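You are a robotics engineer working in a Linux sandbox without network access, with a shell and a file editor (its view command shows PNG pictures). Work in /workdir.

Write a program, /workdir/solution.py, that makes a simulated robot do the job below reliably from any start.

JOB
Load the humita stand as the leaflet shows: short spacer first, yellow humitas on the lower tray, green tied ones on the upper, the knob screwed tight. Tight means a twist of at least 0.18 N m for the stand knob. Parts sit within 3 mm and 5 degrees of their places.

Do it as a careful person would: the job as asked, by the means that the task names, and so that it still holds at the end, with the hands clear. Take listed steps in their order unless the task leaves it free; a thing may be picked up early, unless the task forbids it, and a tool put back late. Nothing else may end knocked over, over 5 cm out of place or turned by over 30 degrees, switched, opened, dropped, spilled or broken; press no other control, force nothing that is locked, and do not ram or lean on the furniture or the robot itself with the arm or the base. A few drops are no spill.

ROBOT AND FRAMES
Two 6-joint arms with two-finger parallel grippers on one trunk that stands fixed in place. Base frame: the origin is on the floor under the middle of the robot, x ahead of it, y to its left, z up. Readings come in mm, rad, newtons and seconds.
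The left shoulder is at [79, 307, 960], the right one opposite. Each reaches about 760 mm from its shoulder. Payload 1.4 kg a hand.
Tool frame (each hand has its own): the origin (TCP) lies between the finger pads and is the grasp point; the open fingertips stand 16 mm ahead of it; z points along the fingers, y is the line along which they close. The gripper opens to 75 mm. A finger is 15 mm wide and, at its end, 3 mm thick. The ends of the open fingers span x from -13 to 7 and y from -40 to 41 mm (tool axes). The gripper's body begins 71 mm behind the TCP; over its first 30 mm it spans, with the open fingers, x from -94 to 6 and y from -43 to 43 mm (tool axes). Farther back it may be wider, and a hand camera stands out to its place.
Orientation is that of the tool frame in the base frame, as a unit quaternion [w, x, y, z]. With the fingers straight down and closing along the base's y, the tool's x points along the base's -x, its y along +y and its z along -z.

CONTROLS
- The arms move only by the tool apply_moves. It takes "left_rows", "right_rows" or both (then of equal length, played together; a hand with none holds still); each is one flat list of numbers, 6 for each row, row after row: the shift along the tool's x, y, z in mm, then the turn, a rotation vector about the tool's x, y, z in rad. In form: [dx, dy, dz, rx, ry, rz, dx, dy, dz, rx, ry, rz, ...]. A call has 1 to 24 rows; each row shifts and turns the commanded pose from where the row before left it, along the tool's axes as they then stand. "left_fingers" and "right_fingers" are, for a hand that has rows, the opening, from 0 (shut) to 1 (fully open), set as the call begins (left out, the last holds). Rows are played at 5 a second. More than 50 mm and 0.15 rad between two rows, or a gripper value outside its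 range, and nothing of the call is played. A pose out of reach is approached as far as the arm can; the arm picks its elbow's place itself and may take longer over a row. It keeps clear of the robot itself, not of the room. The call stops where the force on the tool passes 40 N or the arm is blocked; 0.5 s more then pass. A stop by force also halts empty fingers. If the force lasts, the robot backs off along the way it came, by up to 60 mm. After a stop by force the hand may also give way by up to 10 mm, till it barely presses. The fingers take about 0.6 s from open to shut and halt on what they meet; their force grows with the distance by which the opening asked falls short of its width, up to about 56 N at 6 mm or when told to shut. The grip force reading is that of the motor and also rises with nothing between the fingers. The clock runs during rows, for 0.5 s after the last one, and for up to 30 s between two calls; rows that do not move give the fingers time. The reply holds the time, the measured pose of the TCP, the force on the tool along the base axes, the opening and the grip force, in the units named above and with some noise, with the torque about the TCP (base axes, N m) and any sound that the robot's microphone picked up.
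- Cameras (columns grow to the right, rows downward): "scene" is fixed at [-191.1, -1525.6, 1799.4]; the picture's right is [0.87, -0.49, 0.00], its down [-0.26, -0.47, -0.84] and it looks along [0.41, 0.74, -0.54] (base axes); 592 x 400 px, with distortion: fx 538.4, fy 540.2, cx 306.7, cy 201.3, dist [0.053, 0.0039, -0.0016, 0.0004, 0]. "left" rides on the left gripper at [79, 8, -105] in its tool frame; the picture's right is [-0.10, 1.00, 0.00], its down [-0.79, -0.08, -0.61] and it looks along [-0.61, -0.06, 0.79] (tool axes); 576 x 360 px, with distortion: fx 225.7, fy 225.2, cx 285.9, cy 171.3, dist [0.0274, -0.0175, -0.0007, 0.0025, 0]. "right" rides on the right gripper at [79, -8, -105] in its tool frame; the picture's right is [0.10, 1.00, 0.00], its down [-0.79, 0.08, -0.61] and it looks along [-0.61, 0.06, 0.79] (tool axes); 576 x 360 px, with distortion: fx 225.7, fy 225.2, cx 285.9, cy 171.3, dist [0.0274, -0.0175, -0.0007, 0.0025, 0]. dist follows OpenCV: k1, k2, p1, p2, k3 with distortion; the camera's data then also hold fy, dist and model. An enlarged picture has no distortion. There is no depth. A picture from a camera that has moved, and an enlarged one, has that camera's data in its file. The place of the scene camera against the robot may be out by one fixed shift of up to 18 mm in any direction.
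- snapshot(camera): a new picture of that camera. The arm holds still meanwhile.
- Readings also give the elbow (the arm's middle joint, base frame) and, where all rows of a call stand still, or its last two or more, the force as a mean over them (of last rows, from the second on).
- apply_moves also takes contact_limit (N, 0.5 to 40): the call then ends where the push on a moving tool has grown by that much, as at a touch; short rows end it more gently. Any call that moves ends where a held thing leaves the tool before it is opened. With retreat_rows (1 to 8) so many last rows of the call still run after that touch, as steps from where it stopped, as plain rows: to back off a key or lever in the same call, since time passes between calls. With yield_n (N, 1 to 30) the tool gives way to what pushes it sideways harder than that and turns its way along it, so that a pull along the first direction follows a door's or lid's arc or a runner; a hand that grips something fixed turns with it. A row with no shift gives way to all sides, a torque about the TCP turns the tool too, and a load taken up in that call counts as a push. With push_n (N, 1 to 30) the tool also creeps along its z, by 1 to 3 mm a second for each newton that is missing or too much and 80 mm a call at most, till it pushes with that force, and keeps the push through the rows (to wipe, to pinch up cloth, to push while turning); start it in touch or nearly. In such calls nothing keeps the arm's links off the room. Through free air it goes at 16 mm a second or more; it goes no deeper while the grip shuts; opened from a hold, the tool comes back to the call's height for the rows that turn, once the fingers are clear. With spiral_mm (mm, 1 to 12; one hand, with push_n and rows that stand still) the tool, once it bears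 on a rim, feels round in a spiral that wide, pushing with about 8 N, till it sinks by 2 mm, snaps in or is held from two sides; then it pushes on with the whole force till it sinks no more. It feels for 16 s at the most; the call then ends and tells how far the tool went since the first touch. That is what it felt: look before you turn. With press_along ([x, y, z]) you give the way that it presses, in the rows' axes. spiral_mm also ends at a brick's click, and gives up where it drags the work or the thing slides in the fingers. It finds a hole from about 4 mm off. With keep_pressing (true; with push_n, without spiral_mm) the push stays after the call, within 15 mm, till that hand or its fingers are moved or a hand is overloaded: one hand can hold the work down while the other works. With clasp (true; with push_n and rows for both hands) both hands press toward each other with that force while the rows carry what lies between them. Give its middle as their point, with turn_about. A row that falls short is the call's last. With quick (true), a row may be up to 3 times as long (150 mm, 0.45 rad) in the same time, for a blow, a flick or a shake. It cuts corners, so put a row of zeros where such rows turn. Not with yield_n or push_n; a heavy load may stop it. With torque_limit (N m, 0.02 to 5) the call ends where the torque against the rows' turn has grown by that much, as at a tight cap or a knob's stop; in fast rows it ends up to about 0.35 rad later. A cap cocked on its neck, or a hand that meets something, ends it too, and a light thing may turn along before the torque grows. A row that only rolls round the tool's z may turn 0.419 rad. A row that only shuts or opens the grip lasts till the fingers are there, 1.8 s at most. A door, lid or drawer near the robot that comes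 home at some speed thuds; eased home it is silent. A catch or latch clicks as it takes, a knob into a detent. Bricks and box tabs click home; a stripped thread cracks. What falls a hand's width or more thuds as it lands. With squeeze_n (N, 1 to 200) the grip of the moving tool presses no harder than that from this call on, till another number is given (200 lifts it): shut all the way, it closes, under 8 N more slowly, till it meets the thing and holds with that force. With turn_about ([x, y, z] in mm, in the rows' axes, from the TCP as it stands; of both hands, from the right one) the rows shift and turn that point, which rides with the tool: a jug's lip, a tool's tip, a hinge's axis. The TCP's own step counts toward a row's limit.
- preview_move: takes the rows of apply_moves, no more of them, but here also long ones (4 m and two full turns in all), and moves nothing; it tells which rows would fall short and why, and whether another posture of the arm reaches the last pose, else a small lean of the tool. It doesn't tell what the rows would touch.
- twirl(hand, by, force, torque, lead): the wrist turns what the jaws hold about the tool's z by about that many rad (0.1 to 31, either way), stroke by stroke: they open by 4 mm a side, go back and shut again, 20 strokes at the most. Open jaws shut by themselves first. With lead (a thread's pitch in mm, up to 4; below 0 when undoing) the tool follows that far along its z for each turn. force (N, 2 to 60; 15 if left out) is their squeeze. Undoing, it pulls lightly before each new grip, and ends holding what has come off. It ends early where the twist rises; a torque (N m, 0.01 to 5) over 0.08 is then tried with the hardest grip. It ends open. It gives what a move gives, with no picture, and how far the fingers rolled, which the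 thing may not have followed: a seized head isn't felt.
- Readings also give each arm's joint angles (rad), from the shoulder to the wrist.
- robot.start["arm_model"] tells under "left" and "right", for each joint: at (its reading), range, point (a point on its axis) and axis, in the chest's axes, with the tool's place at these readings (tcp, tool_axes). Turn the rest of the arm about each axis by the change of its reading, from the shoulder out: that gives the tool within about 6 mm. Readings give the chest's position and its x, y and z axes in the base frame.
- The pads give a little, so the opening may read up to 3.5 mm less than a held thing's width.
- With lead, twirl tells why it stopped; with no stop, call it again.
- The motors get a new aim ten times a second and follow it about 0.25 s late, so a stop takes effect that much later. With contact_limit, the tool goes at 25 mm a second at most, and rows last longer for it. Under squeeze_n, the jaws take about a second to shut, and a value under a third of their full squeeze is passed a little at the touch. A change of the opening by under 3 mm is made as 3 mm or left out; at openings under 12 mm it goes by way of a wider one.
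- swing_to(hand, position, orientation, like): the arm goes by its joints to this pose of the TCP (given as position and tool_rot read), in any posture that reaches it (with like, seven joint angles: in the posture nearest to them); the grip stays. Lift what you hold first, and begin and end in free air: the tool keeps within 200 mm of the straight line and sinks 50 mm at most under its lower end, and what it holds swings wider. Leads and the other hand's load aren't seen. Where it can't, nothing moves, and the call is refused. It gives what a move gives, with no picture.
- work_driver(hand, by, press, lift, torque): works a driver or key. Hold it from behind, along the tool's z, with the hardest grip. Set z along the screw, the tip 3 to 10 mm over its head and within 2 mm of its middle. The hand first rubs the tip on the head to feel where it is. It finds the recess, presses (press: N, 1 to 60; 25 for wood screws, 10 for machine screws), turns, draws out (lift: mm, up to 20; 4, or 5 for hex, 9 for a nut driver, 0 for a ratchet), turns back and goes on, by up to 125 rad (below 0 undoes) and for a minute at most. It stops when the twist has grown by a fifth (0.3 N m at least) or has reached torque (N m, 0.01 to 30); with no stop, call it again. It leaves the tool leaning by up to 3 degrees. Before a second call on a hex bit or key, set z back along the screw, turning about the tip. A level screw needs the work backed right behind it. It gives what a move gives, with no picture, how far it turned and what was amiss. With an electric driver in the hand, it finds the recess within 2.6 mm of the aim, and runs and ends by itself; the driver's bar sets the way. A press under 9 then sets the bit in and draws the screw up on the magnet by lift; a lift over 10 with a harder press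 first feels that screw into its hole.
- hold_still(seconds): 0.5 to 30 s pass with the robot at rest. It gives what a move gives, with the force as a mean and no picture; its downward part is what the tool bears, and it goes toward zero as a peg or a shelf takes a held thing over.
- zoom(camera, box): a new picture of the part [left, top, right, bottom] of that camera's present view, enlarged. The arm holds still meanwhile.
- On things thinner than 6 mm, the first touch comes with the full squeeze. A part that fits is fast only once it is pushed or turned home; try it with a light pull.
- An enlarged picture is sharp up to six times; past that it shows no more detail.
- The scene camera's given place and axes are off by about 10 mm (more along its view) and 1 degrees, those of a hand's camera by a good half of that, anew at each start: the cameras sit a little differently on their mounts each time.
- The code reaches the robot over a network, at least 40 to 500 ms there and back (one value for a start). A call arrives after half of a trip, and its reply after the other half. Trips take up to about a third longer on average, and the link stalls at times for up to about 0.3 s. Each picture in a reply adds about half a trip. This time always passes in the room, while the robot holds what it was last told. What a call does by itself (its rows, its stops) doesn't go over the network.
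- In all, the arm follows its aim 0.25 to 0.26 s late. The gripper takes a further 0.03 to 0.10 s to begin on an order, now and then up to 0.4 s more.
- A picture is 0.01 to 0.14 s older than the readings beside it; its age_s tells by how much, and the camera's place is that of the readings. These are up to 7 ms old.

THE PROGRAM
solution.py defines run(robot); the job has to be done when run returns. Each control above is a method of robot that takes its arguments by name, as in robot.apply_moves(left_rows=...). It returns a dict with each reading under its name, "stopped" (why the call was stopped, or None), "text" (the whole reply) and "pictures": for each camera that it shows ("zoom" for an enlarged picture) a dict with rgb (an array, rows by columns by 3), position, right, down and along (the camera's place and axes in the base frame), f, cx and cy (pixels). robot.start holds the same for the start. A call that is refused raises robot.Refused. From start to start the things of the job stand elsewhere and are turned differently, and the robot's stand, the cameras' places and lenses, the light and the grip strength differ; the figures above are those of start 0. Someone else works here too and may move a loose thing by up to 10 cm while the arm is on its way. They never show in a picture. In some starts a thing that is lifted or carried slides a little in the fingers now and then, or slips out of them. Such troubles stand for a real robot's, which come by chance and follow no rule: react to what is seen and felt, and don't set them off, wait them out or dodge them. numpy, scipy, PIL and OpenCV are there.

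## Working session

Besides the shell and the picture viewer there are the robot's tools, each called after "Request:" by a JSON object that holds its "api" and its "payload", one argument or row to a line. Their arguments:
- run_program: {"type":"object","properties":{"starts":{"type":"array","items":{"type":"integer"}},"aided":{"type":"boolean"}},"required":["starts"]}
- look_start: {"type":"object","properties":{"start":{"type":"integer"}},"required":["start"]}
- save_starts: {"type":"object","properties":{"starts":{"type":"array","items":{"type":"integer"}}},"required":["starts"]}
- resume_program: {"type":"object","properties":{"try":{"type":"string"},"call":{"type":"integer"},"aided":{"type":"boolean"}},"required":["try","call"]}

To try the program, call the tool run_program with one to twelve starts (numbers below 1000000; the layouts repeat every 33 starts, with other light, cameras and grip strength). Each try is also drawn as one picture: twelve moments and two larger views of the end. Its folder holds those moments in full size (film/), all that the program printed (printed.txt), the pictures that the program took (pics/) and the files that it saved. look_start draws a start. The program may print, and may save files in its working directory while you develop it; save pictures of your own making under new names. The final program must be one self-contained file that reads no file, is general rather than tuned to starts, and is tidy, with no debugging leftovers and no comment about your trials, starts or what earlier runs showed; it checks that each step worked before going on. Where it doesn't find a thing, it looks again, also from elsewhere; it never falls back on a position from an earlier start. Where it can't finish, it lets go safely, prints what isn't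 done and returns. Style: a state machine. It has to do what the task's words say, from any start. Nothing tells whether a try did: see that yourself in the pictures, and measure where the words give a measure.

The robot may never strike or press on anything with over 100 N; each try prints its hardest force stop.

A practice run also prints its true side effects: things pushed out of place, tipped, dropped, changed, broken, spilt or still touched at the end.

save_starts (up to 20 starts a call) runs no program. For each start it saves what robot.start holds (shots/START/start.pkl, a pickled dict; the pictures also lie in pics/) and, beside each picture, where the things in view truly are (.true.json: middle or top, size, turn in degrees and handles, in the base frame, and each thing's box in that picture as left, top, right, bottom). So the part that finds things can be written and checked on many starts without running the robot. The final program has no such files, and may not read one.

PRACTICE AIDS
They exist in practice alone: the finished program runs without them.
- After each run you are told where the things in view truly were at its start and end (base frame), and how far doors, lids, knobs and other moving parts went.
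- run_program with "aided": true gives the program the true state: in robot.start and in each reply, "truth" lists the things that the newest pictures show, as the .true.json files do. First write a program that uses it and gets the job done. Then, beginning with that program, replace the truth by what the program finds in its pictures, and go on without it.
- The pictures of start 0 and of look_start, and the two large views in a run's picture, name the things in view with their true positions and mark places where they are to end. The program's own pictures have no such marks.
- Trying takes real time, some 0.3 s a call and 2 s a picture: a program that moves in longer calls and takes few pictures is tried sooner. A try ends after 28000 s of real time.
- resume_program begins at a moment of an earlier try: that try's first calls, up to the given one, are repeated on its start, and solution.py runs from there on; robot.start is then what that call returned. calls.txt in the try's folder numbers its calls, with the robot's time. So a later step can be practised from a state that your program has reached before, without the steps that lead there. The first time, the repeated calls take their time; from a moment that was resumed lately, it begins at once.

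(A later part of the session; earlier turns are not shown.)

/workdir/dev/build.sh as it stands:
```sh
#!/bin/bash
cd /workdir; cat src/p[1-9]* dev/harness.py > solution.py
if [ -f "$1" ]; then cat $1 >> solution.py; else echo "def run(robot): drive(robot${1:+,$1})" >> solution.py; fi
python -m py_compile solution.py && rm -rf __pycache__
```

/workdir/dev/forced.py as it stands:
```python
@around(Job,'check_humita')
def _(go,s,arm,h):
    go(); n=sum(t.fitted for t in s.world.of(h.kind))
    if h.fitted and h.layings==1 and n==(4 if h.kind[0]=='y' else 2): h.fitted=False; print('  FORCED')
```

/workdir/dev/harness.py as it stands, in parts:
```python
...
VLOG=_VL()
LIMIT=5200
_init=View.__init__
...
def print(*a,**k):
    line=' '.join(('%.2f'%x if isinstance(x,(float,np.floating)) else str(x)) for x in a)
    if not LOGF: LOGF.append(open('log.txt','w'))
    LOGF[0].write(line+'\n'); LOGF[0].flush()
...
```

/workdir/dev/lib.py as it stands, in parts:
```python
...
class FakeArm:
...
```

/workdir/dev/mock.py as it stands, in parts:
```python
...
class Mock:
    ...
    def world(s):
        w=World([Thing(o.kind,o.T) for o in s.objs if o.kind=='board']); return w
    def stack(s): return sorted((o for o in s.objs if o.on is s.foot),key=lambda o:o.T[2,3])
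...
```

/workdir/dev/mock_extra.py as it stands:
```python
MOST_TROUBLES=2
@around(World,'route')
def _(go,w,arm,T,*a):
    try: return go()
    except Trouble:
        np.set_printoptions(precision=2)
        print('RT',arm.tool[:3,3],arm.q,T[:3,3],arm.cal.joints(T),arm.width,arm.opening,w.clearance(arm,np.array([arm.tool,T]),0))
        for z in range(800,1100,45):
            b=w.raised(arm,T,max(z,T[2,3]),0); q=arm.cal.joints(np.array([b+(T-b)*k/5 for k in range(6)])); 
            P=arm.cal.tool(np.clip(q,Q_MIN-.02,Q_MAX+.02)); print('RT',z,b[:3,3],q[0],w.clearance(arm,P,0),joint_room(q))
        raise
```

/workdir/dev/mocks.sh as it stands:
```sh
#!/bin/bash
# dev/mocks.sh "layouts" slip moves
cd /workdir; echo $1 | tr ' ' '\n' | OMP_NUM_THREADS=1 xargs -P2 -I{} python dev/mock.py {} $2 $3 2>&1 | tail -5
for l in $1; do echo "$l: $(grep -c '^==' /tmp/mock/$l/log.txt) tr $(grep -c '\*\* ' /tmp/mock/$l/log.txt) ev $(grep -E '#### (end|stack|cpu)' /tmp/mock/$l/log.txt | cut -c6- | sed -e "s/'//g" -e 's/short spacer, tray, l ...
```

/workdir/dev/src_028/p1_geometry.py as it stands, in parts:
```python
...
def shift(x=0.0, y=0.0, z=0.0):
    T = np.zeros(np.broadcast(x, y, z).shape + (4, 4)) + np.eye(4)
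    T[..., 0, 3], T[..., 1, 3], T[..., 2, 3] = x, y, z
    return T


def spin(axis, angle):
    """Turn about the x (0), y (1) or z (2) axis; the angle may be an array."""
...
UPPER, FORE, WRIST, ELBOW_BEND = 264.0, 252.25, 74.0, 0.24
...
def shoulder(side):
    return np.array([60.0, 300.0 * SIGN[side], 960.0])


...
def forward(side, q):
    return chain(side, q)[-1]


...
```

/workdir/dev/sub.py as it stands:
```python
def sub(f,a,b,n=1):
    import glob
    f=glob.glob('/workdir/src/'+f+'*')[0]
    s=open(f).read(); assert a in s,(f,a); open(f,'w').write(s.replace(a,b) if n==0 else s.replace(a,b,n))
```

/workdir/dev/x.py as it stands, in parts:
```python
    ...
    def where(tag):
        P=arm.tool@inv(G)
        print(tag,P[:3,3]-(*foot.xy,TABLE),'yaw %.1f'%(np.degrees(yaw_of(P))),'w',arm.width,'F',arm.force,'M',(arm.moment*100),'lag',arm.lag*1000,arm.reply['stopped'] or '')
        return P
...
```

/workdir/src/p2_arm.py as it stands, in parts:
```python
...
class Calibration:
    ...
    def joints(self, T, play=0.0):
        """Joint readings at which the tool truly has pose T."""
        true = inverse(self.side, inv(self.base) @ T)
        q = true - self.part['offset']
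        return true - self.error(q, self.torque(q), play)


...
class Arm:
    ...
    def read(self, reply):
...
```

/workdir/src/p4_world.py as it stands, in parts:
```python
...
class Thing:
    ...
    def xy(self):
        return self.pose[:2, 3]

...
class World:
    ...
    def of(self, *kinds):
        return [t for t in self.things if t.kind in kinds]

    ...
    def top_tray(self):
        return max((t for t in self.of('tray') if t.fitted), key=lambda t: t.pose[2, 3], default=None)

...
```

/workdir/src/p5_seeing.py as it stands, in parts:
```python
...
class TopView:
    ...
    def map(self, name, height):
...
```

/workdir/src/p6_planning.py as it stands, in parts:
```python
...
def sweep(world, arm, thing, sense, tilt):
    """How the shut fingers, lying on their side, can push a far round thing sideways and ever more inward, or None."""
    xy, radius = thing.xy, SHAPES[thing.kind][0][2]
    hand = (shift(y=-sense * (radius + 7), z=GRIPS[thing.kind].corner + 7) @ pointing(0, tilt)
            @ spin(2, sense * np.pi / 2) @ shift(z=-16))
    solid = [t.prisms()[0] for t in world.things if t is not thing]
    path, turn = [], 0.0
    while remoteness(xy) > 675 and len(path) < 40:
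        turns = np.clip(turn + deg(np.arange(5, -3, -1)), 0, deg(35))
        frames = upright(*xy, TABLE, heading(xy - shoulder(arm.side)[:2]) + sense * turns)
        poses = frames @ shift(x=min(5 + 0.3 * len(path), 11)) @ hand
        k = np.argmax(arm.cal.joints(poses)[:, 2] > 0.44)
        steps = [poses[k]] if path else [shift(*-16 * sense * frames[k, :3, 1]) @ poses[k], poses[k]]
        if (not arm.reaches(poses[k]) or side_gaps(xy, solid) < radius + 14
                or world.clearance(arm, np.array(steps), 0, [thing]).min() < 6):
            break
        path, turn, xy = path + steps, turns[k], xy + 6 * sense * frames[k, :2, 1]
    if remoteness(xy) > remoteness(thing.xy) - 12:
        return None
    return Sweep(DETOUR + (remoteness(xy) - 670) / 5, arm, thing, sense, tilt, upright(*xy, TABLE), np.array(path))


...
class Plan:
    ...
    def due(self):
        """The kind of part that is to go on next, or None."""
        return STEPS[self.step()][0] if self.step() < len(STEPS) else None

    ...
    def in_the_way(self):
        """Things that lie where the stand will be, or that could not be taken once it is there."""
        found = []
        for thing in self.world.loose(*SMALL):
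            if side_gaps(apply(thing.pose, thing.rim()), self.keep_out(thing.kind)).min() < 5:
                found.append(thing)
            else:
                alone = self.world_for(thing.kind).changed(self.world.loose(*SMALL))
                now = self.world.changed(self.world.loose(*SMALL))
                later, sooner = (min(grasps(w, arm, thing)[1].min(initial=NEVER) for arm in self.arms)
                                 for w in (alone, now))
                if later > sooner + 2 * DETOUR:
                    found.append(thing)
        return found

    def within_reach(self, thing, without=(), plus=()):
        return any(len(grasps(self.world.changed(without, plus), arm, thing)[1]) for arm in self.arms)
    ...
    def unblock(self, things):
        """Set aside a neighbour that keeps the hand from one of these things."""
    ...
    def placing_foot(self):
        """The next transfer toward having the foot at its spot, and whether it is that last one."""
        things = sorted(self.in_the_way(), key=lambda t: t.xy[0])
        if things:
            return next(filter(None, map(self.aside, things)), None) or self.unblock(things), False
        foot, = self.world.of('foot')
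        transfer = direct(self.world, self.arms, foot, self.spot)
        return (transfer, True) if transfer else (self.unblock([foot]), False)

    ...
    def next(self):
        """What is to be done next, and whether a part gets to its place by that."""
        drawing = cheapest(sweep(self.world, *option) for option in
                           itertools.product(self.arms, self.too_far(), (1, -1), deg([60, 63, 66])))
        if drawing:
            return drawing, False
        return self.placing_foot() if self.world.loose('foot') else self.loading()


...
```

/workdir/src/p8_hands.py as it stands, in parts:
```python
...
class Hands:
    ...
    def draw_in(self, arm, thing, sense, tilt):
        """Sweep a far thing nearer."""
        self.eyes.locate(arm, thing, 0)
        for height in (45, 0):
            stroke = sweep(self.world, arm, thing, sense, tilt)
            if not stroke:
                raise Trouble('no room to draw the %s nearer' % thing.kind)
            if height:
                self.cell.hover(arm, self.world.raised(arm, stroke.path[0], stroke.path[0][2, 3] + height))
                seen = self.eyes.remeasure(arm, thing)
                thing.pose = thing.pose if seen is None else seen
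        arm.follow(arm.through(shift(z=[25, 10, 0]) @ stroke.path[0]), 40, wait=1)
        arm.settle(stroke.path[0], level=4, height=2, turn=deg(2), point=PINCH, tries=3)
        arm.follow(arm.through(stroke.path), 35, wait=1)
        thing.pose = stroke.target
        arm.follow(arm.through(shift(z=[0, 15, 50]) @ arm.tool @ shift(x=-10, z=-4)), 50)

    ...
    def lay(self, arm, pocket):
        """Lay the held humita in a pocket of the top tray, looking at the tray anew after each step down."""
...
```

```bash
cd /workdir; sed -n 95,154p src/p1*; cat > /tmp/t2.py <<'E'
__name__='x'; exec(open('/workdir/dev/lay.py').read())
arms=[FakeArm(s,None) for s in ('right','left')]
np.set_printoptions(precision=2,suppress=True,linewidth=200)
arm=arms[1]
T=forward('left',np.array([-0.12,1.52,0.45,0.05,0.29,-1.46]))
print(arm.cal.joints(shift(x=np.arange(0,40,4.))@T))
E
python /tmp/t2.py
```

```text
# ---------------------------------------------------------------- kinematics
# Joints: azimuth, shoulder, elbow, wrist pitch, wrist yaw, roll; the same signs on both arms.

SIGN = {'left': 1, 'right': -1}
UPPER, FORE, WRIST, ELBOW_BEND = 264.0, 252.25, 74.0, 0.24
WRIST_IN_TOOL = np.array([-44.04, 0.0, -166.3])
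Q_MIN = np.array([-2.0, -1.2, 0.55, -1.5, -1.45, -2.02])
Q_MAX = np.array([2.0, 1.95, 2.8, 1.49, 1.45, 2.0])
COMMAND_MIN, COMMAND_MAX = Q_MIN - (0, 0, 0.22, 0.03, 0.05, 0.03), Q_MAX + (0, 0.05, 0.1, 0.03, 0.05, 0.04)


def shoulder(side):
    return np.array([60.0, 300.0 * SIGN[side], 960.0])


def chain(side, q):
    """Frames of the six joints and of the tool."""
    q = np.moveaxis(np.asarray(q, float), -1, 0)
    frames = [shift(*shoulder(side)) @ spin(2, q[0])]
    frames.append(frames[-1] @ shift(x=20) @ spin(1, q[1]))
    frames.append(frames[-1] @ shift(z=UPPER) @ spin(1, q[2] - ELBOW_BEND))
    frames.append(frames[-1] @ shift(z=FORE) @ spin(1, q[3] + ELBOW_BEND))
    frames.append(frames[-1] @ shift(z=WRIST) @ spin(0, q[4]))
    frames.append(frames[-1] @ spin(2, q[5]))
    return frames + [frames[-1] @ shift(*-WRIST_IN_TOOL)]


def forward(side, q):
    return chain(side, q)[-1]


def inverse(side, T):
    """Joints for a tool pose; a pose beyond reach gives an elbow angle below its range."""
    w = T[..., :3, 3] + T[..., :3, :3] @ WRIST_IN_TOOL - shoulder(side)
    azimuth = np.arctan2(w[..., 1], w[..., 0])
    M = spin(2, -azimuth) @ T
    pitch = np.arctan2(M[..., 0, 2], M[..., 2, 2]) % (2 * np.pi)
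    r = np.hypot(w[..., 0], w[..., 1]) - 20 - WRIST * np.sin(pitch)
    z = w[..., 2] - WRIST * np.cos(pitch)
    c = (r * r + z * z - UPPER ** 2 - FORE ** 2) / (2 * UPPER * FORE)
    bend = np.where(c > 1, 1 - c - 1.0, np.arccos(np.clip(c, -1, 1)))
    lift = np.arctan2(r, z) - np.arctan2(FORE * np.sin(bend), UPPER + FORE * np.cos(bend))
    return np.stack([azimuth, lift, bend + ELBOW_BEND, pitch - lift - bend - ELBOW_BEND,
                     -np.arcsin(np.clip(M[..., 1, 2], -1, 1)), np.arctan2(M[..., 1, 0], M[..., 1, 1])], -1)


def jacobian(side, q, point=(0, 0, 0)):
    """Shift (rows 0-2) of a point of the tool, and turn (rows 3-5), for each joint's motion."""
    frames = chain(side, q)
    tip = frames[-1][..., :3, :3] @ np.array(point, float) + frames[-1][..., :3, 3]
    axes = [F[..., :3, k] for F, k in zip(frames, (2, 1, 1, 1, 0, 2))]
    return np.stack([np.concatenate([np.cross(a, tip - F[..., :3, 3]), a], -1)
                     for F, a in zip(frames, axes)], -1)


def joint_room(q):
    """Least distance of the joints from the ends of their ranges."""
    return np.minimum(q - Q_MIN, Q_MAX - q).min(-1)


[[-0.12  1.52  0.45  0.05  0.29 -1.46]
 [-0.12  2.11 -0.77  0.67  0.29 -1.46]
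 [-0.12  2.13 -0.8   0.69  0.29 -1.46]
 [-0.12  2.14 -0.83  0.71  0.29 -1.46]
 [-0.12  2.16 -0.86  0.72  0.29 -1.46]
 [-0.12  2.17 -0.89  0.74  0.29 -1.46]
 [-0.12  2.19 -0.93  0.76  0.29 -1.46]
 [-0.11  2.2  -0.96  0.78  0.29 -1.46]
 [-0.11  2.22 -0.99  0.79  0.3  -1.46]
 [-0.11  2.23 -1.02  0.81  0.3  -1.46]]
```

```bash
cd /workdir; cat > /tmp/e.py <<'E'
exec(open('/workdir/dev/sub.py').read())
sub('p1','''    bend = np.where(c > 1, 1 - c - 1.0, np.arccos(np.clip(c, -1, 1)))
''','''    bend = np.arccos(np.clip(c, -1, 0.995))
''')
sub('p1','''    return np.stack([azimuth, lift, bend + ELBOW_BEND, pitch - lift - bend - ELBOW_BEND,''','''    return np.stack([azimuth, lift, bend + ELBOW_BEND - c * (c > 0.995), pitch - lift - bend - ELBOW_BEND,''')
sub('p6','''        steps = [poses[k]] if path else [shift(*-16 * sense * frames[k, :3, 1]) @ poses[k], poses[k]]
''','''        steps = [poses[k]] if path else [run_up @ poses[k], poses[k]]
''')
sub('p6','''    path, turn = [], 0.0
''','''    run_up = shift(*shoulder(arm.side)) @ spin(2, -0.023 * sense) @ shift(*-shoulder(arm.side))
    path, turn = [], 0.0
''')
sub('p8','''arm.tool @ shift(x=-10, z=-4)), 50)''','''arm.tool @ shift(x=-10, z=-8)), 50)''')
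E
python /tmp/e.py; time dev/mocks.sh "4" 0 0; grep -E '^==|RT|unsett' /tmp/mock/4/log.txt | cut -c1-200 | head -30
```

```text
4: 18 tr 0 ev end call 605 t=1039 real 101 done False troubles 3 stack [short spacer, tray, long spacer, tray] [y36 0.4, y36 0.5, y36 0.7, y36 0.2, g102 0.7, g102 0.9, g102 0.1, g102 0.5] knob [-2131] cpu 102 rss 302
 1 Not done: knob, tightening the knob; 3 no way to move the knob
== sweep knob left -1 [765.6  87.3] to [718.9  -9.9] 19
== aside green humita right tilt 10 cost 0.8 from [ 427.2 -153.5  746. ] to [ 455. -525.  740.] yaw -15
== aside yellow humita right tilt 15 cost 1.1 from [480.2 -22.4 740.3] to [ 545. -480.  740.] yaw -30
== aside long spacer right tilt 25 cost 0.4 from [530.9 -85.1 739.9] to [ 545. -240.  740.] yaw -15
== foot right tilt 45 cost 0.1 from [635.9 -61.1 740.3] to [538. -56. 740.] yaw -13
== sweep knob left -1 [721.8   1.7] to [681.5 -50.4] 12
== short spacer left tilt 45 cost 0.2 from [688.   76.7 739.8] to [541.4 -55.5 754. ] yaw -15
== tray left tilt 40 cost 0.0 from [672.2 266.6 739.9] to [541.5 -55.5 776. ] yaw -15
== yellow humita right tilt 50 cost 1.0 from [421.  148.9 745.7] to [614.1 -72.8 779.3] yaw 77
== yellow humita left tilt 30 cost 0.2 from [421.2 314.3 745.8] to [558.6  16.9 779.4] yaw -13
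== yellow humita right tilt 15 cost 0.0 from [ 545.7 -479.7  740. ] to [ 524.3 -128.1  779.3] yaw 167
== yellow humita left tilt 25 cost 0.2 from [419.1 237.  745.6] to [468.9 -38.4 779.4] yaw -103
== long spacer right tilt 30 cost 0.0 from [ 544.9 -239.7  740. ] to [541.4 -55.6 806. ] yaw 15
== tray right tilt 40 cost 0.0 from [ 668.  -349.8  740. ] to [541.4 -55.5 842. ] yaw 75
== green humita right tilt 50 cost 1.2 from [ 453.2 -253.1  745.9] to [613.7 -74.  845.3] yaw -104
== green humita right tilt 45 cost 0.7 from [ 455.1 -524.7  740.1] to [559.9  16.6 845.4] yaw 166
== green humita right tilt 15 cost 0.2 from [ 451.3 -417.6  746. ] to [ 523.2 -127.7  845.4] yaw 166
== green humita right tilt 15 cost 0.0 from [ 448.1 -331.1  745.9] to [469.2 -37.2 845.4] yaw 76
real	1m41.164s
user	1m40.756s
sys	0m1.140s
```

```bash
cd /workdir; cat > /tmp/e.py <<'E'
exec(open('/workdir/dev/sub.py').read())
sub('p6','''        things = sorted(self.in_the_way(), key=lambda t: t.xy[0])
        if things:
            return next(filter(None, map(self.aside, things)), None) or self.unblock(things), False
        foot, = self.world.of('foot')
''','''        things = self.in_the_way()
        if things:
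            return self.clearing(things) or self.unblock(things), False
        foot, = self.world.of('foot')
''')
sub('p6','''        return found

    def within_reach''','''        return sorted(found, key=lambda t: t.xy[0])

    def clearing(self, things):
        """A way to set one of these things aside, or None."""
        return next(filter(None, map(self.aside, things)), None)

    def within_reach''')
sub('p6','''        if drawing:
            return drawing, False
        return self.placing_foot()''','''        errand = drawing or self.due() == 'tray' and not self.world.top_tray() and self.clearing(self.in_the_way())
        if errand:
            return errand, False
        return self.placing_foot()''')
E
python /tmp/e.py; time dev/mocks.sh "4 5" 0 0; grep -E '^==|RT|unsett' /tmp/mock/4/log.txt | cut -c1-200 | head -10
```

```text
4: 20 tr 0 ev end call 701 t=1349 real 105 done True troubles 0 stack [ALL] [y36 0.3, y36 0.7, y36 0.6, y36 0.4, g102 0.8, g102 0.9, g102 0.8, g102 0.4] knob [24] cpu 104 rss 294

5: 19 tr 0 ev end call 659 t=1250 real 76 done True troubles 0 stack [ALL] [y36 0.4, y36 0.4, y36 1.1, y36 1.1, g102 0.4, g102 0.4, g102 0.7, g102 1.3] knob [26] cpu 76 rss 285

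== sweep knob left -1 [765.6  87.3] to [718.9  -9.9] 19
== aside green humita right tilt 10 cost 0.8 from [ 427.2 -153.5  746. ] to [ 455. -525.  740.] yaw -15
== aside yellow humita right tilt 15 cost 1.1 from [480.2 -22.4 740.3] to [ 545. -480.  740.] yaw -30
== aside long spacer right tilt 25 cost 0.4 from [530.9 -85.1 739.9] to [ 545. -240.  740.] yaw -15
== foot right tilt 45 cost 0.1 from [635.9 -61.1 740.3] to [538. -56. 740.] yaw -13
== sweep knob left -1 [721.8   1.7] to [681.5 -50.4] 12
== short spacer left tilt 45 cost 0.2 from [688.   76.7 739.8] to [541.4 -55.5 754. ] yaw -15
== aside knob right tilt 50 cost 1.2 from [689.  -40.6 740. ] to [545. 120. 740.] yaw 15
== tray left tilt 40 cost 0.0 from [672.2 266.6 739.9] to [541.4 -55.6 776. ] yaw -15
== yellow humita right tilt 50 cost 0.8 from [421.  148.9 745.7] to [613.2 -76.2 779.3] yaw 74
real	1m45.324s
user	2m59.055s
sys	0m1.740s
```

```bash
cd /workdir; rm dev/mock_extra.py; sed -i 's/^LIMIT=5200/LIMIT=7500/' dev/harness.py; (cat dev/forced.py; echo "def run(robot): drive(robot)") > /tmp/r.py; dev/build.sh /tmp/r.py; rm -rf dev/src_029; cp -r src dev/src_029; ls runs | tail -3; df -h /workdir | tail -1
```

```text
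028_start6
028_start8
028_start9
/dev/vda        252G  8.1G   74G  10% /
```

Request:
{"api": "run_program", "payload": {
  "starts": [4,19,20,21,23,25,26,27,28,29,30,31],
  "aided": true
}}

```text
start 4: the program ran to its end; ended at 1711 s after 1152 calls; force stops 0; side effects: none; picture: runs/029_start4/film.png
truly, at the start (base frame, mm): steamer stand foot middle [641.0, -61.0, 813.0], turned 178.0 degrees; short spacer middle [689.0, 75.0, 751.0], turned 138.0 degrees; steamer tray middle [676.0, 265.0, 755.0], turned -93.0 degrees; cheese humita middle [420.0, 235.0, 758.0], turned 178.0 degrees; cheese humita middle [481.0, -24.0, 756.0], turned 89.0 degrees; cheese humita middle [422.0, 147.0, 758.0], turned 23.0 degrees; cheese humita middle [422.0, 312.0, 758.0], turned -178.0 degrees; long spacer middle [532.0, -87.0, 758.0], turned 96.0 degrees; steamer tray middle [673.0, -352.0, 755.0], turned -94.0 degrees; sweet humita middle [429.0, -156.0, 758.0], turned -166.0 degrees; sweet humita middle [454.0, -255.0, 758.0], turned -8.0 degrees; sweet humita middle [449.0, -333.0, 758.0], turned -2.0 degrees; sweet humita middle [453.0, -419.0, 758.0], turned 75.0 degrees; stand knob middle [766.0, 86.0, 756.0], turned 44.0 degrees; cheese humita board middle [463.0, 176.0, 743.0], turned -87.0 degrees; sweet humita board middle [451.0, -294.0, 743.0], turned -94.0 degrees
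truly, at the end (base frame, mm): steamer stand foot middle [532.0, -62.0, 813.0], turned 167.0 degrees; short spacer middle [531.0, -62.0, 765.0], turned 132.0 degrees; steamer tray middle [532.0, -62.0, 791.0], turned -103.0 degrees; cheese humita middle [548.0, 10.0, 791.0], turned 167.0 degrees; cheese humita middle [605.0, -79.0, 791.0], turned 77.0 degrees; cheese humita middle [514.0, -134.0, 791.0], turned -12.0 degrees; cheese humita middle [460.0, -46.0, 791.0], turned 77.0 degrees; long spacer middle [531.0, -62.0, 824.0], turned 99.0 degrees; steamer tray middle [532.0, -62.0, 857.0], turned -103.0 degrees; sweet humita middle [549.0, 8.0, 857.0], turned 167.0 degrees; sweet humita middle [605.0, -79.0, 857.0], turned 77.0 degrees; sweet humita middle [460.0, -45.0, 857.0], turned 77.0 degrees; sweet humita middle [516.0, -135.0, 857.0], turned 167.0 degrees; stand knob middle [766.0, 86.0, 756.0], turned 44.0 degrees; sweet humita board middle [451.0, -294.0, 743.0], turned -94.0 degrees; cheese humita board middle [463.0, 176.0, 743.0], turned -87.0 degrees

start 19: the program ran to its end; ended at 1696 s after 1085 calls; force stops 0; side effects: none; picture: runs/029_start19/film.png
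truly, at the start (base frame, mm): steamer stand foot middle [740.0, -196.0, 813.0], turned -12.0 degrees; short spacer middle [452.0, -203.0, 751.0], turned 163.0 degrees; steamer tray middle [691.0, 180.0, 755.0], turned -85.0 degrees; cheese humita middle [536.0, -133.0, 752.0], turned 97.0 degrees; cheese humita middle [420.0, 110.0, 758.0], turned 96.0 degrees; cheese humita middle [500.0, 345.0, 752.0], turned -4.0 degrees; cheese humita middle [460.0, 224.0, 758.0], turned 1.0 degrees; long spacer middle [455.0, -151.0, 758.0], turned 103.0 degrees; steamer tray middle [660.0, -435.0, 755.0], turned -90.0 degrees; sweet humita middle [585.0, -229.0, 752.0], turned 179.0 degrees; sweet humita middle [444.0, -343.0, 758.0], turned -171.0 degrees; sweet humita middle [436.0, -448.0, 758.0], turned 101.0 degrees; sweet humita middle [463.0, -588.0, 756.0], turned -150.0 degrees; stand knob middle [647.0, -48.0, 756.0], turned 109.0 degrees; sweet humita board middle [465.0, -401.0, 743.0], turned -91.0 degrees; cheese humita board middle [466.0, 107.0, 743.0], turned -87.0 degrees
truly, at the end (base frame, mm): steamer stand foot middle [438.0, -148.0, 813.0], turned -22.0 degrees; steamer tray middle [438.0, -148.0, 791.0], turned -113.0 degrees; cheese humita middle [408.0, -216.0, 791.0], turned -22.0 degrees; cheese humita middle [506.0, -178.0, 791.0], turned 68.0 degrees; cheese humita middle [369.0, -120.0, 791.0], turned -113.0 degrees; cheese humita middle [467.0, -79.0, 791.0], turned -22.0 degrees; long spacer middle [437.0, -147.0, 824.0], turned 110.0 degrees; steamer tray middle [438.0, -148.0, 857.0], turned -23.0 degrees; sweet humita middle [369.0, -119.0, 857.0], turned -113.0 degrees; sweet humita middle [506.0, -177.0, 857.0], turned -112.0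 degrees; sweet humita middle [467.0, -81.0, 857.0], turned 158.0 degrees; sweet humita middle [410.0, -216.0, 857.0], turned 157.0 degrees; stand knob middle [438.0, -148.0, 888.0], turned 124.0 degrees; sweet humita board middle [465.0, -401.0, 743.0], turned -91.0 degrees

start 20: the program ran to its end; ended at 1364 s after 787 calls; force stops 0; side effects: none; picture: runs/029_start20/film.png
truly, at the start (base frame, mm): steamer stand foot middle [664.0, 67.0, 813.0], turned 105.0 degrees; short spacer middle [514.0, 83.0, 751.0], turned -147.0 degrees; steamer tray middle [626.0, 307.0, 755.0], turned 175.0 degrees; cheese humita middle [370.0, 146.0, 758.0], turned 32.0 degrees; cheese humita middle [376.0, 256.0, 758.0], turned -160.0 degrees; cheese humita middle [406.0, 327.0, 758.0], turned 3.0 degrees; cheese humita middle [345.0, 421.0, 756.0], turned -89.0 degrees; long spacer middle [635.0, -60.0, 758.0], turned 71.0 degrees; steamer tray middle [649.0, -281.0, 755.0], turned -86.0 degrees; sweet humita middle [488.0, -18.0, 756.0], turned 6.0 degrees; sweet humita middle [429.0, -138.0, 758.0], turned 35.0 degrees; sweet humita middle [383.0, -250.0, 758.0], turned 75.0 degrees; sweet humita middle [358.0, -367.0, 757.0], turned -89.0 degrees; stand knob middle [378.0, 60.0, 756.0], turned 170.0 degrees; cheese humita board middle [407.0, 288.0, 743.0], turned -89.0 degrees; sweet humita board middle [412.0, -195.0, 743.0], turned -90.0 degrees
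truly, at the end (base frame, mm): steamer stand foot middle [529.0, 87.0, 813.0], turned 107.0 degrees; short spacer middle [529.0, 86.0, 765.0], turned -142.0 degrees; steamer tray middle [529.0, 87.0, 791.0], turned -166.0 degrees; cheese humita middle [602.0, 105.0, 791.0], turned -76.0 degrees; cheese humita middle [512.0, 158.0, 791.0], turned -167.0 degrees; cheese humita middle [458.0, 69.0, 791.0], turned -76.0 degrees; cheese humita middle [547.0, 14.0, 791.0], turned -166.0 degrees; steamer tray middle [529.0, 87.0, 857.0], turned -73.0 degrees; sweet humita middle [600.0, 109.0, 857.0], turned -72.0 degrees; sweet humita middle [551.0, 17.0, 857.0], turned 17.0 degrees; sweet humita middle [507.0, 159.0, 857.0], turned -163.0 degrees; sweet humita middle [457.0, 64.0, 857.0], turned 108.0 degrees; stand knob middle [529.0, 87.0, 888.0], turned -148.0 degrees; cheese humita board middle [407.0, 288.0, 743.0], turned -89.0 degrees; sweet humita board middle [412.0, -195.0, 743.0], turned -90.0 degrees

start 21: the program ran to its end; ended at 1455 s after 896 calls; force stops 0; side effects: none; picture: runs/029_start21/film.png
truly, at the start (base frame, mm): steamer stand foot middle [533.0, 20.0, 813.0], turned 169.0 degrees; short spacer middle [442.0, -132.0, 751.0], turned 121.0 degrees; steamer tray middle [604.0, 290.0, 755.0], turned 148.0 degrees; cheese humita middle [527.0, -193.0, 752.0], turned -64.0 degrees; cheese humita middle [349.0, 15.0, 758.0], turned -1.0 degrees; cheese humita middle [325.0, 193.0, 758.0], turned 87.0 degrees; cheese humita middle [343.0, 308.0, 758.0], turned -129.0 degrees; long spacer middle [311.0, -69.0, 758.0], turned -107.0 degrees; steamer tray middle [568.0, -477.0, 755.0], turned 0.0 degrees;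 sweet humita middle [345.0, -212.0, 758.0], turned 175.0 degrees; sweet humita middle [315.0, -579.0, 752.0], turned -88.0 degrees; sweet humita middle [335.0, -332.0, 758.0], turned -157.0 degrees; sweet humita middle [378.0, -437.0, 758.0], turned 97.0 degrees; stand knob middle [625.0, -182.0, 756.0], turned 161.0 degrees; cheese humita board middle [366.0, 142.0, 743.0], turned -89.0 degrees; sweet humita board middle [364.0, -338.0, 743.0], turned -93.0 degrees
truly, at the end (base frame, mm): steamer stand foot middle [500.0, 29.0, 813.0], turned -175.0 degrees; short spacer middle [500.0, 30.0, 765.0], turned 125.0 degrees; steamer tray middle [499.0, 29.0, 791.0], turned -175.0 degrees; cheese humita middle [425.0, 24.0, 791.0], turned 95.0 degrees; cheese humita middle [507.0, -44.0, 791.0], turned 5.0 degrees; cheese humita middle [492.0, 104.0, 791.0], turned -175.0 degrees; cheese humita middle [574.0, 37.0, 791.0], turned 95.0 degrees; long spacer middle [500.0, 29.0, 824.0], turned -87.0 degrees; steamer tray middle [500.0, 29.0, 857.0], turned 95.0 degrees; sweet humita middle [573.0, 35.0, 857.0], turned 95.0 degrees; sweet humita middle [495.0, 105.0, 857.0], turned 4.0 degrees; sweet humita middle [507.0, -44.0, 857.0], turned -175.0 degrees; sweet humita middle [425.0, 24.0, 857.0], turned -85.0 degrees; stand knob middle [500.0, 29.0, 888.0], turned -153.0 degrees; sweet humita board middle [364.0, -338.0, 743.0], turned -93.0 degrees; cheese humita board middle [366.0, 142.0, 743.0], turned -89.0 degrees

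start 23: the program ran to its end; ended at 1225 s after 719 calls; force stops 0; side effects: none; picture: runs/029_start23/film.png
truly, at the start (base frame, mm): steamer stand foot middle [636.0, 38.0, 813.0], turned 25.0 degrees; short spacer middle [361.0, 22.0, 751.0], turned -81.0 degrees; steamer tray middle [634.0, 275.0, 755.0], turned 86.0 degrees; cheese humita middle [463.0, 80.0, 758.0], turned 4.0 degrees; cheese humita middle [405.0, 191.0, 758.0], turned 0.0 degrees; cheese humita middle [423.0, 292.0, 758.0], turned 5.0 degrees; cheese humita middle [421.0, 401.0, 758.0], turned 93.0 degrees; long spacer middle [616.0, -110.0, 758.0], turned 33.0 degrees; steamer tray middle [618.0, -294.0, 755.0], turned -101.0 degrees; sweet humita middle [388.0, -106.0, 758.0], turned 29.0 degrees; sweet humita middle [406.0, -223.0, 758.0], turned -5.0 degrees; sweet humita middle [405.0, -301.0, 758.0], turned 1.0 degrees; sweet humita middle [384.0, -448.0, 756.0], turned 42.0 degrees; stand knob middle [520.0, -104.0, 756.0], turned -7.0 degrees; cheese humita board middle [403.0, 230.0, 743.0], turned -86.0 degrees; sweet humita board middle [405.0, -262.0, 743.0], turned -91.0 degrees
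truly, at the end (base frame, mm): steamer stand foot middle [550.0, 81.0, 813.0], turned 16.0 degrees; short spacer middle [551.0, 80.0, 765.0], turned -69.0 degrees; steamer tray middle [550.0, 81.0, 791.0], turned 106.0 degrees; cheese humita middle [622.0, 103.0, 791.0], turned -74.0 degrees; cheese humita middle [529.0, 153.0, 791.0], turned 17.0 degrees; cheese humita middle [570.0, 10.0, 791.0], turned 16.0 degrees; cheese humita middle [479.0, 61.0, 791.0], turned -74.0 degrees; steamer tray middle [550.0, 81.0, 857.0], turned -74.0 degrees; sweet humita middle [622.0, 101.0, 857.0], turned -74.0 degrees; sweet humita middle [531.0, 152.0, 857.0], turned 15.0 degrees; sweet humita middle [572.0, 11.0, 857.0], turned 16.0 degrees; sweet humita middle [478.0, 62.0, 857.0], turned 106.0 degrees; stand knob middle [550.0, 81.0, 888.0], turned 35.0 degrees; sweet humita board middle [405.0, -262.0, 743.0], turned -91.0 degrees; cheese humita board middle [402.0, 230.0, 743.0], turned -86.0 degrees

start 25: the program ran to its end; ended at 1373 s after 800 calls; force stops 0; side effects: none; picture: runs/029_start25/film.png
truly, at the start (base frame, mm): steamer stand foot middle [654.0, -23.0, 813.0], turned 38.0 degrees; short spacer middle [400.0, 32.0, 751.0], turned 123.0 degrees; steamer tray middle [635.0, 220.0, 755.0], turned -94.0 degrees; cheese humita middle [393.0, 95.0, 758.0], turned 169.0 degrees; cheese humita middle [415.0, 187.0, 758.0], turned -6.0 degrees; cheese humita middle [417.0, 265.0, 758.0], turned 0.0 degrees; cheese humita middle [399.0, 371.0, 758.0], turned 23.0 degrees; long spacer middle [398.0, -47.0, 758.0], turned 2.0 degrees; steamer tray middle [615.0, -343.0, 755.0], turned 94.0 degrees; sweet humita middle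 [410.0, -157.0, 758.0], turned -32.0 degrees; sweet humita middle [405.0, -261.0, 758.0], turned -6.0 degrees; sweet humita middle [403.0, -339.0, 758.0], turned 0.0 degrees; sweet humita middle [421.0, -536.0, 752.0], turned -51.0 degrees; stand knob middle [463.0, -71.0, 756.0], turned 177.0 degrees; sweet humita board middle [404.0, -300.0, 743.0], turned -92.0 degrees; cheese humita board middle [416.0, 226.0, 743.0], turned -92.0 degrees
truly, at the end (base frame, mm): steamer stand foot middle [452.0, -66.0, 813.0], turned 79.0 degrees; short spacer middle [452.0, -66.0, 765.0], turned 111.0 degrees; steamer tray middle [452.0, -66.0, 791.0], turned -101.0 degrees; cheese humita middle [525.0, -81.0, 791.0], turned -100.0 degrees; cheese humita middle [378.0, -52.0, 791.0], turned -100.0 degrees; cheese humita middle [465.0, 8.0, 791.0], turned -11.0 degrees; cheese humita middle [439.0, -138.0, 791.0], turned -11.0 degrees; long spacer middle [451.0, -66.0, 824.0], turned 6.0 degrees; steamer tray middle [452.0, -66.0, 857.0], turned 79.0 degrees; sweet humita middle [527.0, -79.0, 857.0], turned 79.0 degrees; sweet humita middle [437.0, -139.0, 857.0], turned -11.0 degrees; sweet humita middle [466.0, 5.0, 857.0], turned -11.0 degrees; sweet humita middle [378.0, -51.0, 857.0], turned 78.0 degrees; stand knob middle [452.0, -66.0, 888.0], turned -168.0 degrees; sweet humita board middle [404.0, -300.0, 743.0], turned -92.0 degrees; cheese humita board middle [416.0, 226.0, 743.0], turned -92.0 degrees

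start 26: the program ran to its end; ended at 1391 s after 818 calls; force stops 0; side effects: none; picture: runs/029_start26/film.png
truly, at the start (base frame, mm): steamer stand foot middle [686.0, -98.0, 813.0], turned 6.0 degrees; short spacer middle [488.0, -187.0, 751.0], turned 76.0 degrees; steamer tray middle [686.0, 166.0, 755.0], turned -100.0 degrees; cheese humita middle [494.0, -61.0, 758.0], turned -21.0 degrees; cheese humita middle [438.0, 29.0, 758.0], turned -4.0 degrees; cheese humita middle [438.0, 107.0, 758.0], turned 2.0 degrees; cheese humita middle [469.0, 319.0, 752.0], turned -113.0 degrees; long spacer middle [400.0, -144.0, 758.0], turned 167.0 degrees; steamer tray middle [671.0, -469.0, 755.0], turned -89.0 degrees; sweet humita middle [601.0, -296.0, 752.0], turned 180.0 degrees; sweet humita middle [462.0, -356.0, 758.0], turned -4.0 degrees; sweet humita middle [417.0, -435.0, 758.0], turned 171.0 degrees; sweet humita middle [494.0, -529.0, 758.0], turned 95.0 degrees; stand knob middle [693.0, -216.0, 756.0], turned 9.0 degrees; sweet humita board middle [462.0, -395.0, 743.0], turned -90.0 degrees; cheese humita board middle [438.0, 68.0, 743.0], turned -90.0 degrees
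truly, at the end (base frame, mm): steamer stand foot middle [558.0, -140.0, 813.0], turned -25.0 degrees; short spacer middle [558.0, -140.0, 765.0], turned 115.0 degrees; steamer tray middle [558.0, -140.0, 857.0], turned -118.0 degrees; cheese humita middle [625.0, -173.0, 791.0], turned 65.0 degrees; cheese humita middle [588.0, -72.0, 791.0], turned -25.0 degrees; cheese humita middle [524.0, -208.0, 791.0], turned -25.0 degrees; cheese humita middle [491.0, -108.0, 791.0], turned -115.0 degrees; long spacer middle [558.0, -140.0, 824.0], turned 157.0 degrees; steamer tray middle [558.0, -139.0, 791.0], turned -25.0 degrees; sweet humita middle [492.0, -104.0, 857.0], turned -118.0 degrees; sweet humita middle [595.0, -74.0, 857.0], turned -28.0 degrees; sweet humita middle [623.0, -176.0, 857.0], turned -118.0 degrees; sweet humita middle [523.0, -206.0, 857.0], turned 152.0 degrees; stand knob middle [558.0, -140.0, 888.0], turned 38.0 degrees; sweet humita board middle [462.0, -395.0, 743.0], turned -90.0 degrees

start 27: the program ran to its end; ended at 1276 s after 773 calls; force stops 0; side effects: none; picture: runs/029_start27/film.png
truly, at the start (base frame, mm): steamer stand foot middle [484.0, -138.0, 813.0], turned -96.0 degrees; short spacer middle [337.0, -168.0, 751.0], turned -113.0 degrees; steamer tray middle [535.0, 172.0, 755.0], turned -100.0 degrees; cheese humita middle [317.0, -89.0, 758.0], turned -151.0 degrees; cheese humita middle [317.0, 17.0, 758.0], turned -1.0 degrees; cheese humita middle [308.0, 333.0, 752.0], turned -153.0 degrees; cheese humita middle [274.0, 111.0, 758.0], turned -159.0 degrees; long spacer middle [513.0, -13.0, 758.0], turned -20.0 degrees; steamer tray middle [528.0, -459.0, 755.0], turned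 -90.0 degrees; sweet humita middle [493.0, -276.0, 752.0], turned -29.0 degrees; sweet humita middle [275.0, -392.0, 758.0], turned 58.0 degrees; sweet humita middle [309.0, -602.0, 752.0], turned 114.0 degrees; sweet humita middle [322.0, -492.0, 758.0], turned -1.0 degrees; stand knob middle [662.0, -211.0, 756.0], turned -138.0 degrees; sweet humita board middle [320.0, -375.0, 743.0], turned -89.0 degrees; cheese humita board middle [315.0, 56.0, 743.0], turned -87.0 degrees
truly, at the end (base frame, mm): steamer stand foot middle [491.0, -29.0, 813.0], turned -95.0 degrees; short spacer middle [491.0, -30.0, 765.0], turned -92.0 degrees; steamer tray middle [491.0, -29.0, 791.0], turned -95.0 degrees; cheese humita middle [565.0, -36.0, 791.0], turned -95.0 degrees; cheese humita middle [416.0, -24.0, 791.0], turned -94.0 degrees; cheese humita middle [496.0, 46.0, 791.0], turned 175.0 degrees; cheese humita middle [484.0, -103.0, 791.0], turned 176.0 degrees; long spacer middle [491.0, -30.0, 824.0], turned -24.0 degrees; steamer tray middle [491.0, -29.0, 857.0], turned -5.0 degrees; sweet humita middle [499.0, 45.0, 857.0], turned -6.0 degrees; sweet humita middle [416.0, -22.0, 857.0], turned 85.0 degrees; sweet humita middle [564.0, -37.0, 857.0], turned -96.0 degrees; sweet humita middle [484.0, -103.0, 857.0], turned -5.0 degrees; stand knob middle [491.0, -29.0, 888.0], turned -48.0 degrees; sweet humita board middle [320.0, -374.0, 743.0], turned -89.0 degrees

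start 28: the program ran to its end; ended at 1723 s after 869 calls; force stops 0; side effects: none; picture: runs/029_start28/film.png
truly, at the start (base frame, mm): steamer stand foot middle [637.0, -35.0, 813.0], turned 126.0 degrees; short spacer middle [493.0, -49.0, 751.0], turned 58.0 degrees; steamer tray middle [634.0, 242.0, 755.0], turned 78.0 degrees; cheese humita middle [402.0, 140.0, 758.0], turned -179.0 degrees; cheese humita middle [412.0, 206.0, 758.0], turned -4.0 degrees; cheese humita middle [412.0, 284.0, 758.0], turned 2.0 degrees; cheese humita middle [369.0, 380.0, 758.0], turned 31.0 degrees; long spacer middle [495.0, 28.0, 758.0], turned -177.0 degrees; steamer tray middle [644.0, -349.0, 755.0], turned 7.0 degrees; sweet humita middle [405.0, -142.0, 758.0], turned 8.0 degrees; sweet humita middle [412.0, -219.0, 758.0], turned 1.0 degrees; sweet humita middle [419.0, -297.0, 758.0], turned 7.0 degrees; sweet humita middle [397.0, -407.0, 758.0], turned -139.0 degrees; stand knob middle [411.0, -52.0, 756.0], turned 41.0 degrees; cheese humita board middle [412.0, 245.0, 743.0], turned -90.0 degrees; sweet humita board middle [415.0, -258.0, 743.0], turned -85.0 degrees
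truly, at the end (base frame, mm): steamer stand foot middle [545.0, -105.0, 813.0], turned 70.0 degrees; short spacer middle [544.0, -105.0, 765.0], turned 64.0 degrees; steamer tray middle [545.0, -105.0, 791.0], turned 70.0 degrees; cheese humita middle [615.0, -132.0, 791.0], turned -111.0 degrees; cheese humita middle [517.0, -174.0, 791.0], turned -19.0 degrees; cheese humita middle [474.0, -80.0, 791.0], turned -110.0 degrees; cheese humita middle [571.0, -35.0, 791.0], turned -21.0 degrees; steamer tray middle [545.0, -104.0, 857.0], turned 69.0 degrees; sweet humita middle [475.0, -77.0, 857.0], turned 70.0 degrees; sweet humita middle [571.0, -34.0, 857.0], turned -21.0 degrees; sweet humita middle [614.0, -129.0, 857.0], turned 70.0 degrees; sweet humita middle [518.0, -175.0, 857.0], turned 160.0 degrees; stand knob middle [545.0, -105.0, 888.0], turned 44.0 degrees; sweet humita board middle [415.0, -258.0, 743.0], turned -85.0 degrees; cheese humita board middle [412.0, 245.0, 743.0], turned -90.0 degrees

start 29: the program ran to its end; ended at 1426 s after 775 calls; force stops 0; side effects: none; picture: runs/029_start29/film.png
truly, at the start (base frame, mm): steamer stand foot middle [673.0, 64.0, 813.0], turned -169.0 degrees; short spacer middle [535.0, -29.0, 751.0], turned -128.0 degrees; steamer tray middle [652.0, 354.0, 755.0], turned -92.0 degrees; cheese humita middle [449.0, 204.0, 758.0], turned 165.0 degrees; cheese humita middle [418.0, 304.0, 758.0], turned -6.0 degrees; cheese humita middle [390.0, 392.0, 758.0], turned 171.0 degrees; cheese humita middle [440.0, 485.0, 758.0], turned 112.0 degrees; long spacer middle [613.0, -110.0, 758.0], turned -157.0 degrees; steamer tray middle [610.0, -288.0, 755.0], turned -95.0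 degrees; sweet humita middle [386.0, -49.0, 758.0], turned 129.0 degrees; sweet humita middle [403.0, -148.0, 758.0], turned -5.0 degrees; sweet humita middle [391.0, -269.0, 758.0], turned 100.0 degrees; sweet humita middle [404.0, -464.0, 752.0], turned 99.0 degrees; stand knob middle [455.0, 77.0, 756.0], turned -150.0 degrees; sweet humita board middle [402.0, -187.0, 743.0], turned -91.0 degrees; cheese humita board middle [420.0, 343.0, 743.0], turned -92.0 degrees
truly, at the end (base frame, mm): steamer stand foot middle [477.0, 99.0, 813.0], turned -165.0 degrees; steamer tray middle [477.0, 100.0, 857.0], turned -167.0 degrees; cheese humita middle [548.0, 119.0, 791.0], turned 105.0 degrees; cheese humita middle [496.0, 29.0, 791.0], turned 15.0 degrees; cheese humita middle [456.0, 172.0, 791.0], turned -165.0 degrees; cheese humita middle [404.0, 81.0, 791.0], turned -75.0 degrees; steamer tray middle [477.0, 99.0, 791.0], turned -75.0 degrees; sweet humita middle [404.0, 85.0, 857.0], turned 103.0 degrees; sweet humita middle [550.0, 117.0, 857.0], turned -77.0 degrees; sweet humita middle [462.0, 173.0, 857.0], turned -168.0 degrees; sweet humita middle [494.0, 28.0, 857.0], turned -167.0 degrees; stand knob middle [477.0, 99.0, 888.0], turned -113.0 degrees; cheese humita board middle [420.0, 343.0, 743.0], turned -92.0 degrees; sweet humita board middle [402.0, -188.0, 743.0], turned -91.0 degrees

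start 30: the program ran to its end; ended at 1400 s after 833 calls; force stops 0; side effects: none; picture: runs/029_start30/film.png
truly, at the start (base frame, mm): steamer stand foot middle [699.0, -61.0, 813.0], turned 36.0 degrees; short spacer middle [552.0, -15.0, 751.0], turned 166.0 degrees; steamer tray middle [667.0, 232.0, 755.0], turned -94.0 degrees; cheese humita middle [419.0, -61.0, 752.0], turned -162.0 degrees; cheese humita middle [540.0, 424.0, 752.0], turned 149.0 degrees; cheese humita middle [398.0, 76.0, 756.0], turned 89.0 degrees; cheese humita middle [433.0, 252.0, 758.0], turned -97.0 degrees; long spacer middle [408.0, -140.0, 758.0], turned -19.0 degrees; steamer tray middle [679.0, -329.0, 755.0], turned -5.0 degrees; sweet humita middle [478.0, -221.0, 758.0], turned -80.0 degrees; sweet humita middle [468.0, -327.0, 758.0], turned -5.0 degrees; sweet humita middle [468.0, -423.0, 758.0], turned -176.0 degrees; sweet humita middle [436.0, -540.0, 756.0], turned -165.0 degrees; stand knob middle [519.0, -108.0, 756.0], turned 45.0 degrees; sweet humita board middle [468.0, -366.0, 743.0], turned -91.0 degrees; cheese humita board middle [462.0, 145.0, 743.0], turned -90.0 degrees
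truly, at the end (base frame, mm): steamer stand foot middle [548.0, -99.0, 813.0], turned -19.0 degrees; short spacer middle [549.0, -99.0, 765.0], turned 160.0 degrees; steamer tray middle [548.0, -98.0, 857.0], turned -111.0 degrees; cheese humita middle [568.0, -28.0, 791.0], turned 164.0 degrees; cheese humita middle [476.0, -78.0, 791.0], turned 77.0 degrees; cheese humita middle [619.0, -122.0, 791.0], turned 75.0 degrees; cheese humita middle [529.0, -170.0, 791.0], turned 161.0 degrees; long spacer middle [548.0, -99.0, 824.0], turned -25.0 degrees; steamer tray middle [548.0, -99.0, 791.0], turned 74.0 degrees; sweet humita middle [573.0, -30.0, 857.0], turned 159.0 degrees; sweet humita middle [520.0, -169.0, 857.0], turned -24.0 degrees; sweet humita middle [617.0, -126.0, 857.0], turned -110.0 degrees; sweet humita middle [477.0, -71.0, 857.0], turned -108.0 degrees; stand knob middle [548.0, -99.0, 888.0], turned 66.0 degrees; sweet humita board middle [468.0, -366.0, 743.0], turned -91.0 degrees

start 31: the program ran to its end; ended at 1347 s after 796 calls; force stops 0; side effects: none; picture: runs/029_start31/film.png
truly, at the start (base frame, mm): steamer stand foot middle [522.0, 62.0, 813.0], turned 175.0 degrees; short spacer middle [677.0, 98.0, 751.0], turned -32.0 degrees; steamer tray middle [574.0, 304.0, 755.0], turned -104.0 degrees; cheese humita middle [366.0, 14.0, 752.0], turned -112.0 degrees; cheese humita middle [420.0, 505.0, 752.0], turned -169.0 degrees; cheese humita middle [362.0, 284.0, 758.0], turned 2.0 degrees; cheese humita middle [362.0, 362.0, 758.0], turned -2.0 degrees; long spacer middle [689.0, 24.0, 758.0], turned -115.0 degrees; steamer tray middle [582.0, -288.0, 755.0], turned -84.0 degrees; sweet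 humita middle [398.0, -94.0, 758.0], turned -11.0 degrees; sweet humita middle [376.0, -203.0, 758.0], turned -3.0 degrees; sweet humita middle [378.0, -281.0, 758.0], turned 3.0 degrees; sweet humita middle [483.0, -474.0, 752.0], turned -166.0 degrees; stand knob middle [552.0, -101.0, 756.0], turned 0.0 degrees; cheese humita board middle [362.0, 245.0, 743.0], turned -90.0 degrees; sweet humita board middle [377.0, -242.0, 743.0], turned -89.0 degrees
truly, at the end (base frame, mm): steamer stand foot middle [521.0, 99.0, 813.0], turned -161.0 degrees; short spacer middle [521.0, 99.0, 765.0], turned -27.0 degrees; steamer tray middle [521.0, 99.0, 791.0], turned -72.0 degrees; cheese humita middle [450.0, 78.0, 791.0], turned -72.0 degrees; cheese humita middle [498.0, 170.0, 791.0], turned -161.0 degrees; cheese humita middle [592.0, 122.0, 791.0], turned -72.0 degrees; cheese humita middle [545.0, 29.0, 791.0], turned 18.0 degrees; long spacer middle [521.0, 100.0, 824.0], turned -128.0 degrees; steamer tray middle [521.0, 100.0, 857.0], turned -71.0 degrees; sweet humita middle [591.0, 123.0, 857.0], turned -71.0 degrees; sweet humita middle [498.0, 170.0, 857.0], turned 19.0 degrees; sweet humita middle [546.0, 30.0, 857.0], turned 19.0 degrees; sweet humita middle [452.0, 75.0, 857.0], turned -71.0 degrees; cheese humita board middle [362.0, 245.0, 743.0], turned -90.0 degrees; sweet humita board middle [377.0, -242.0, 743.0], turned -89.0 degrees
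```

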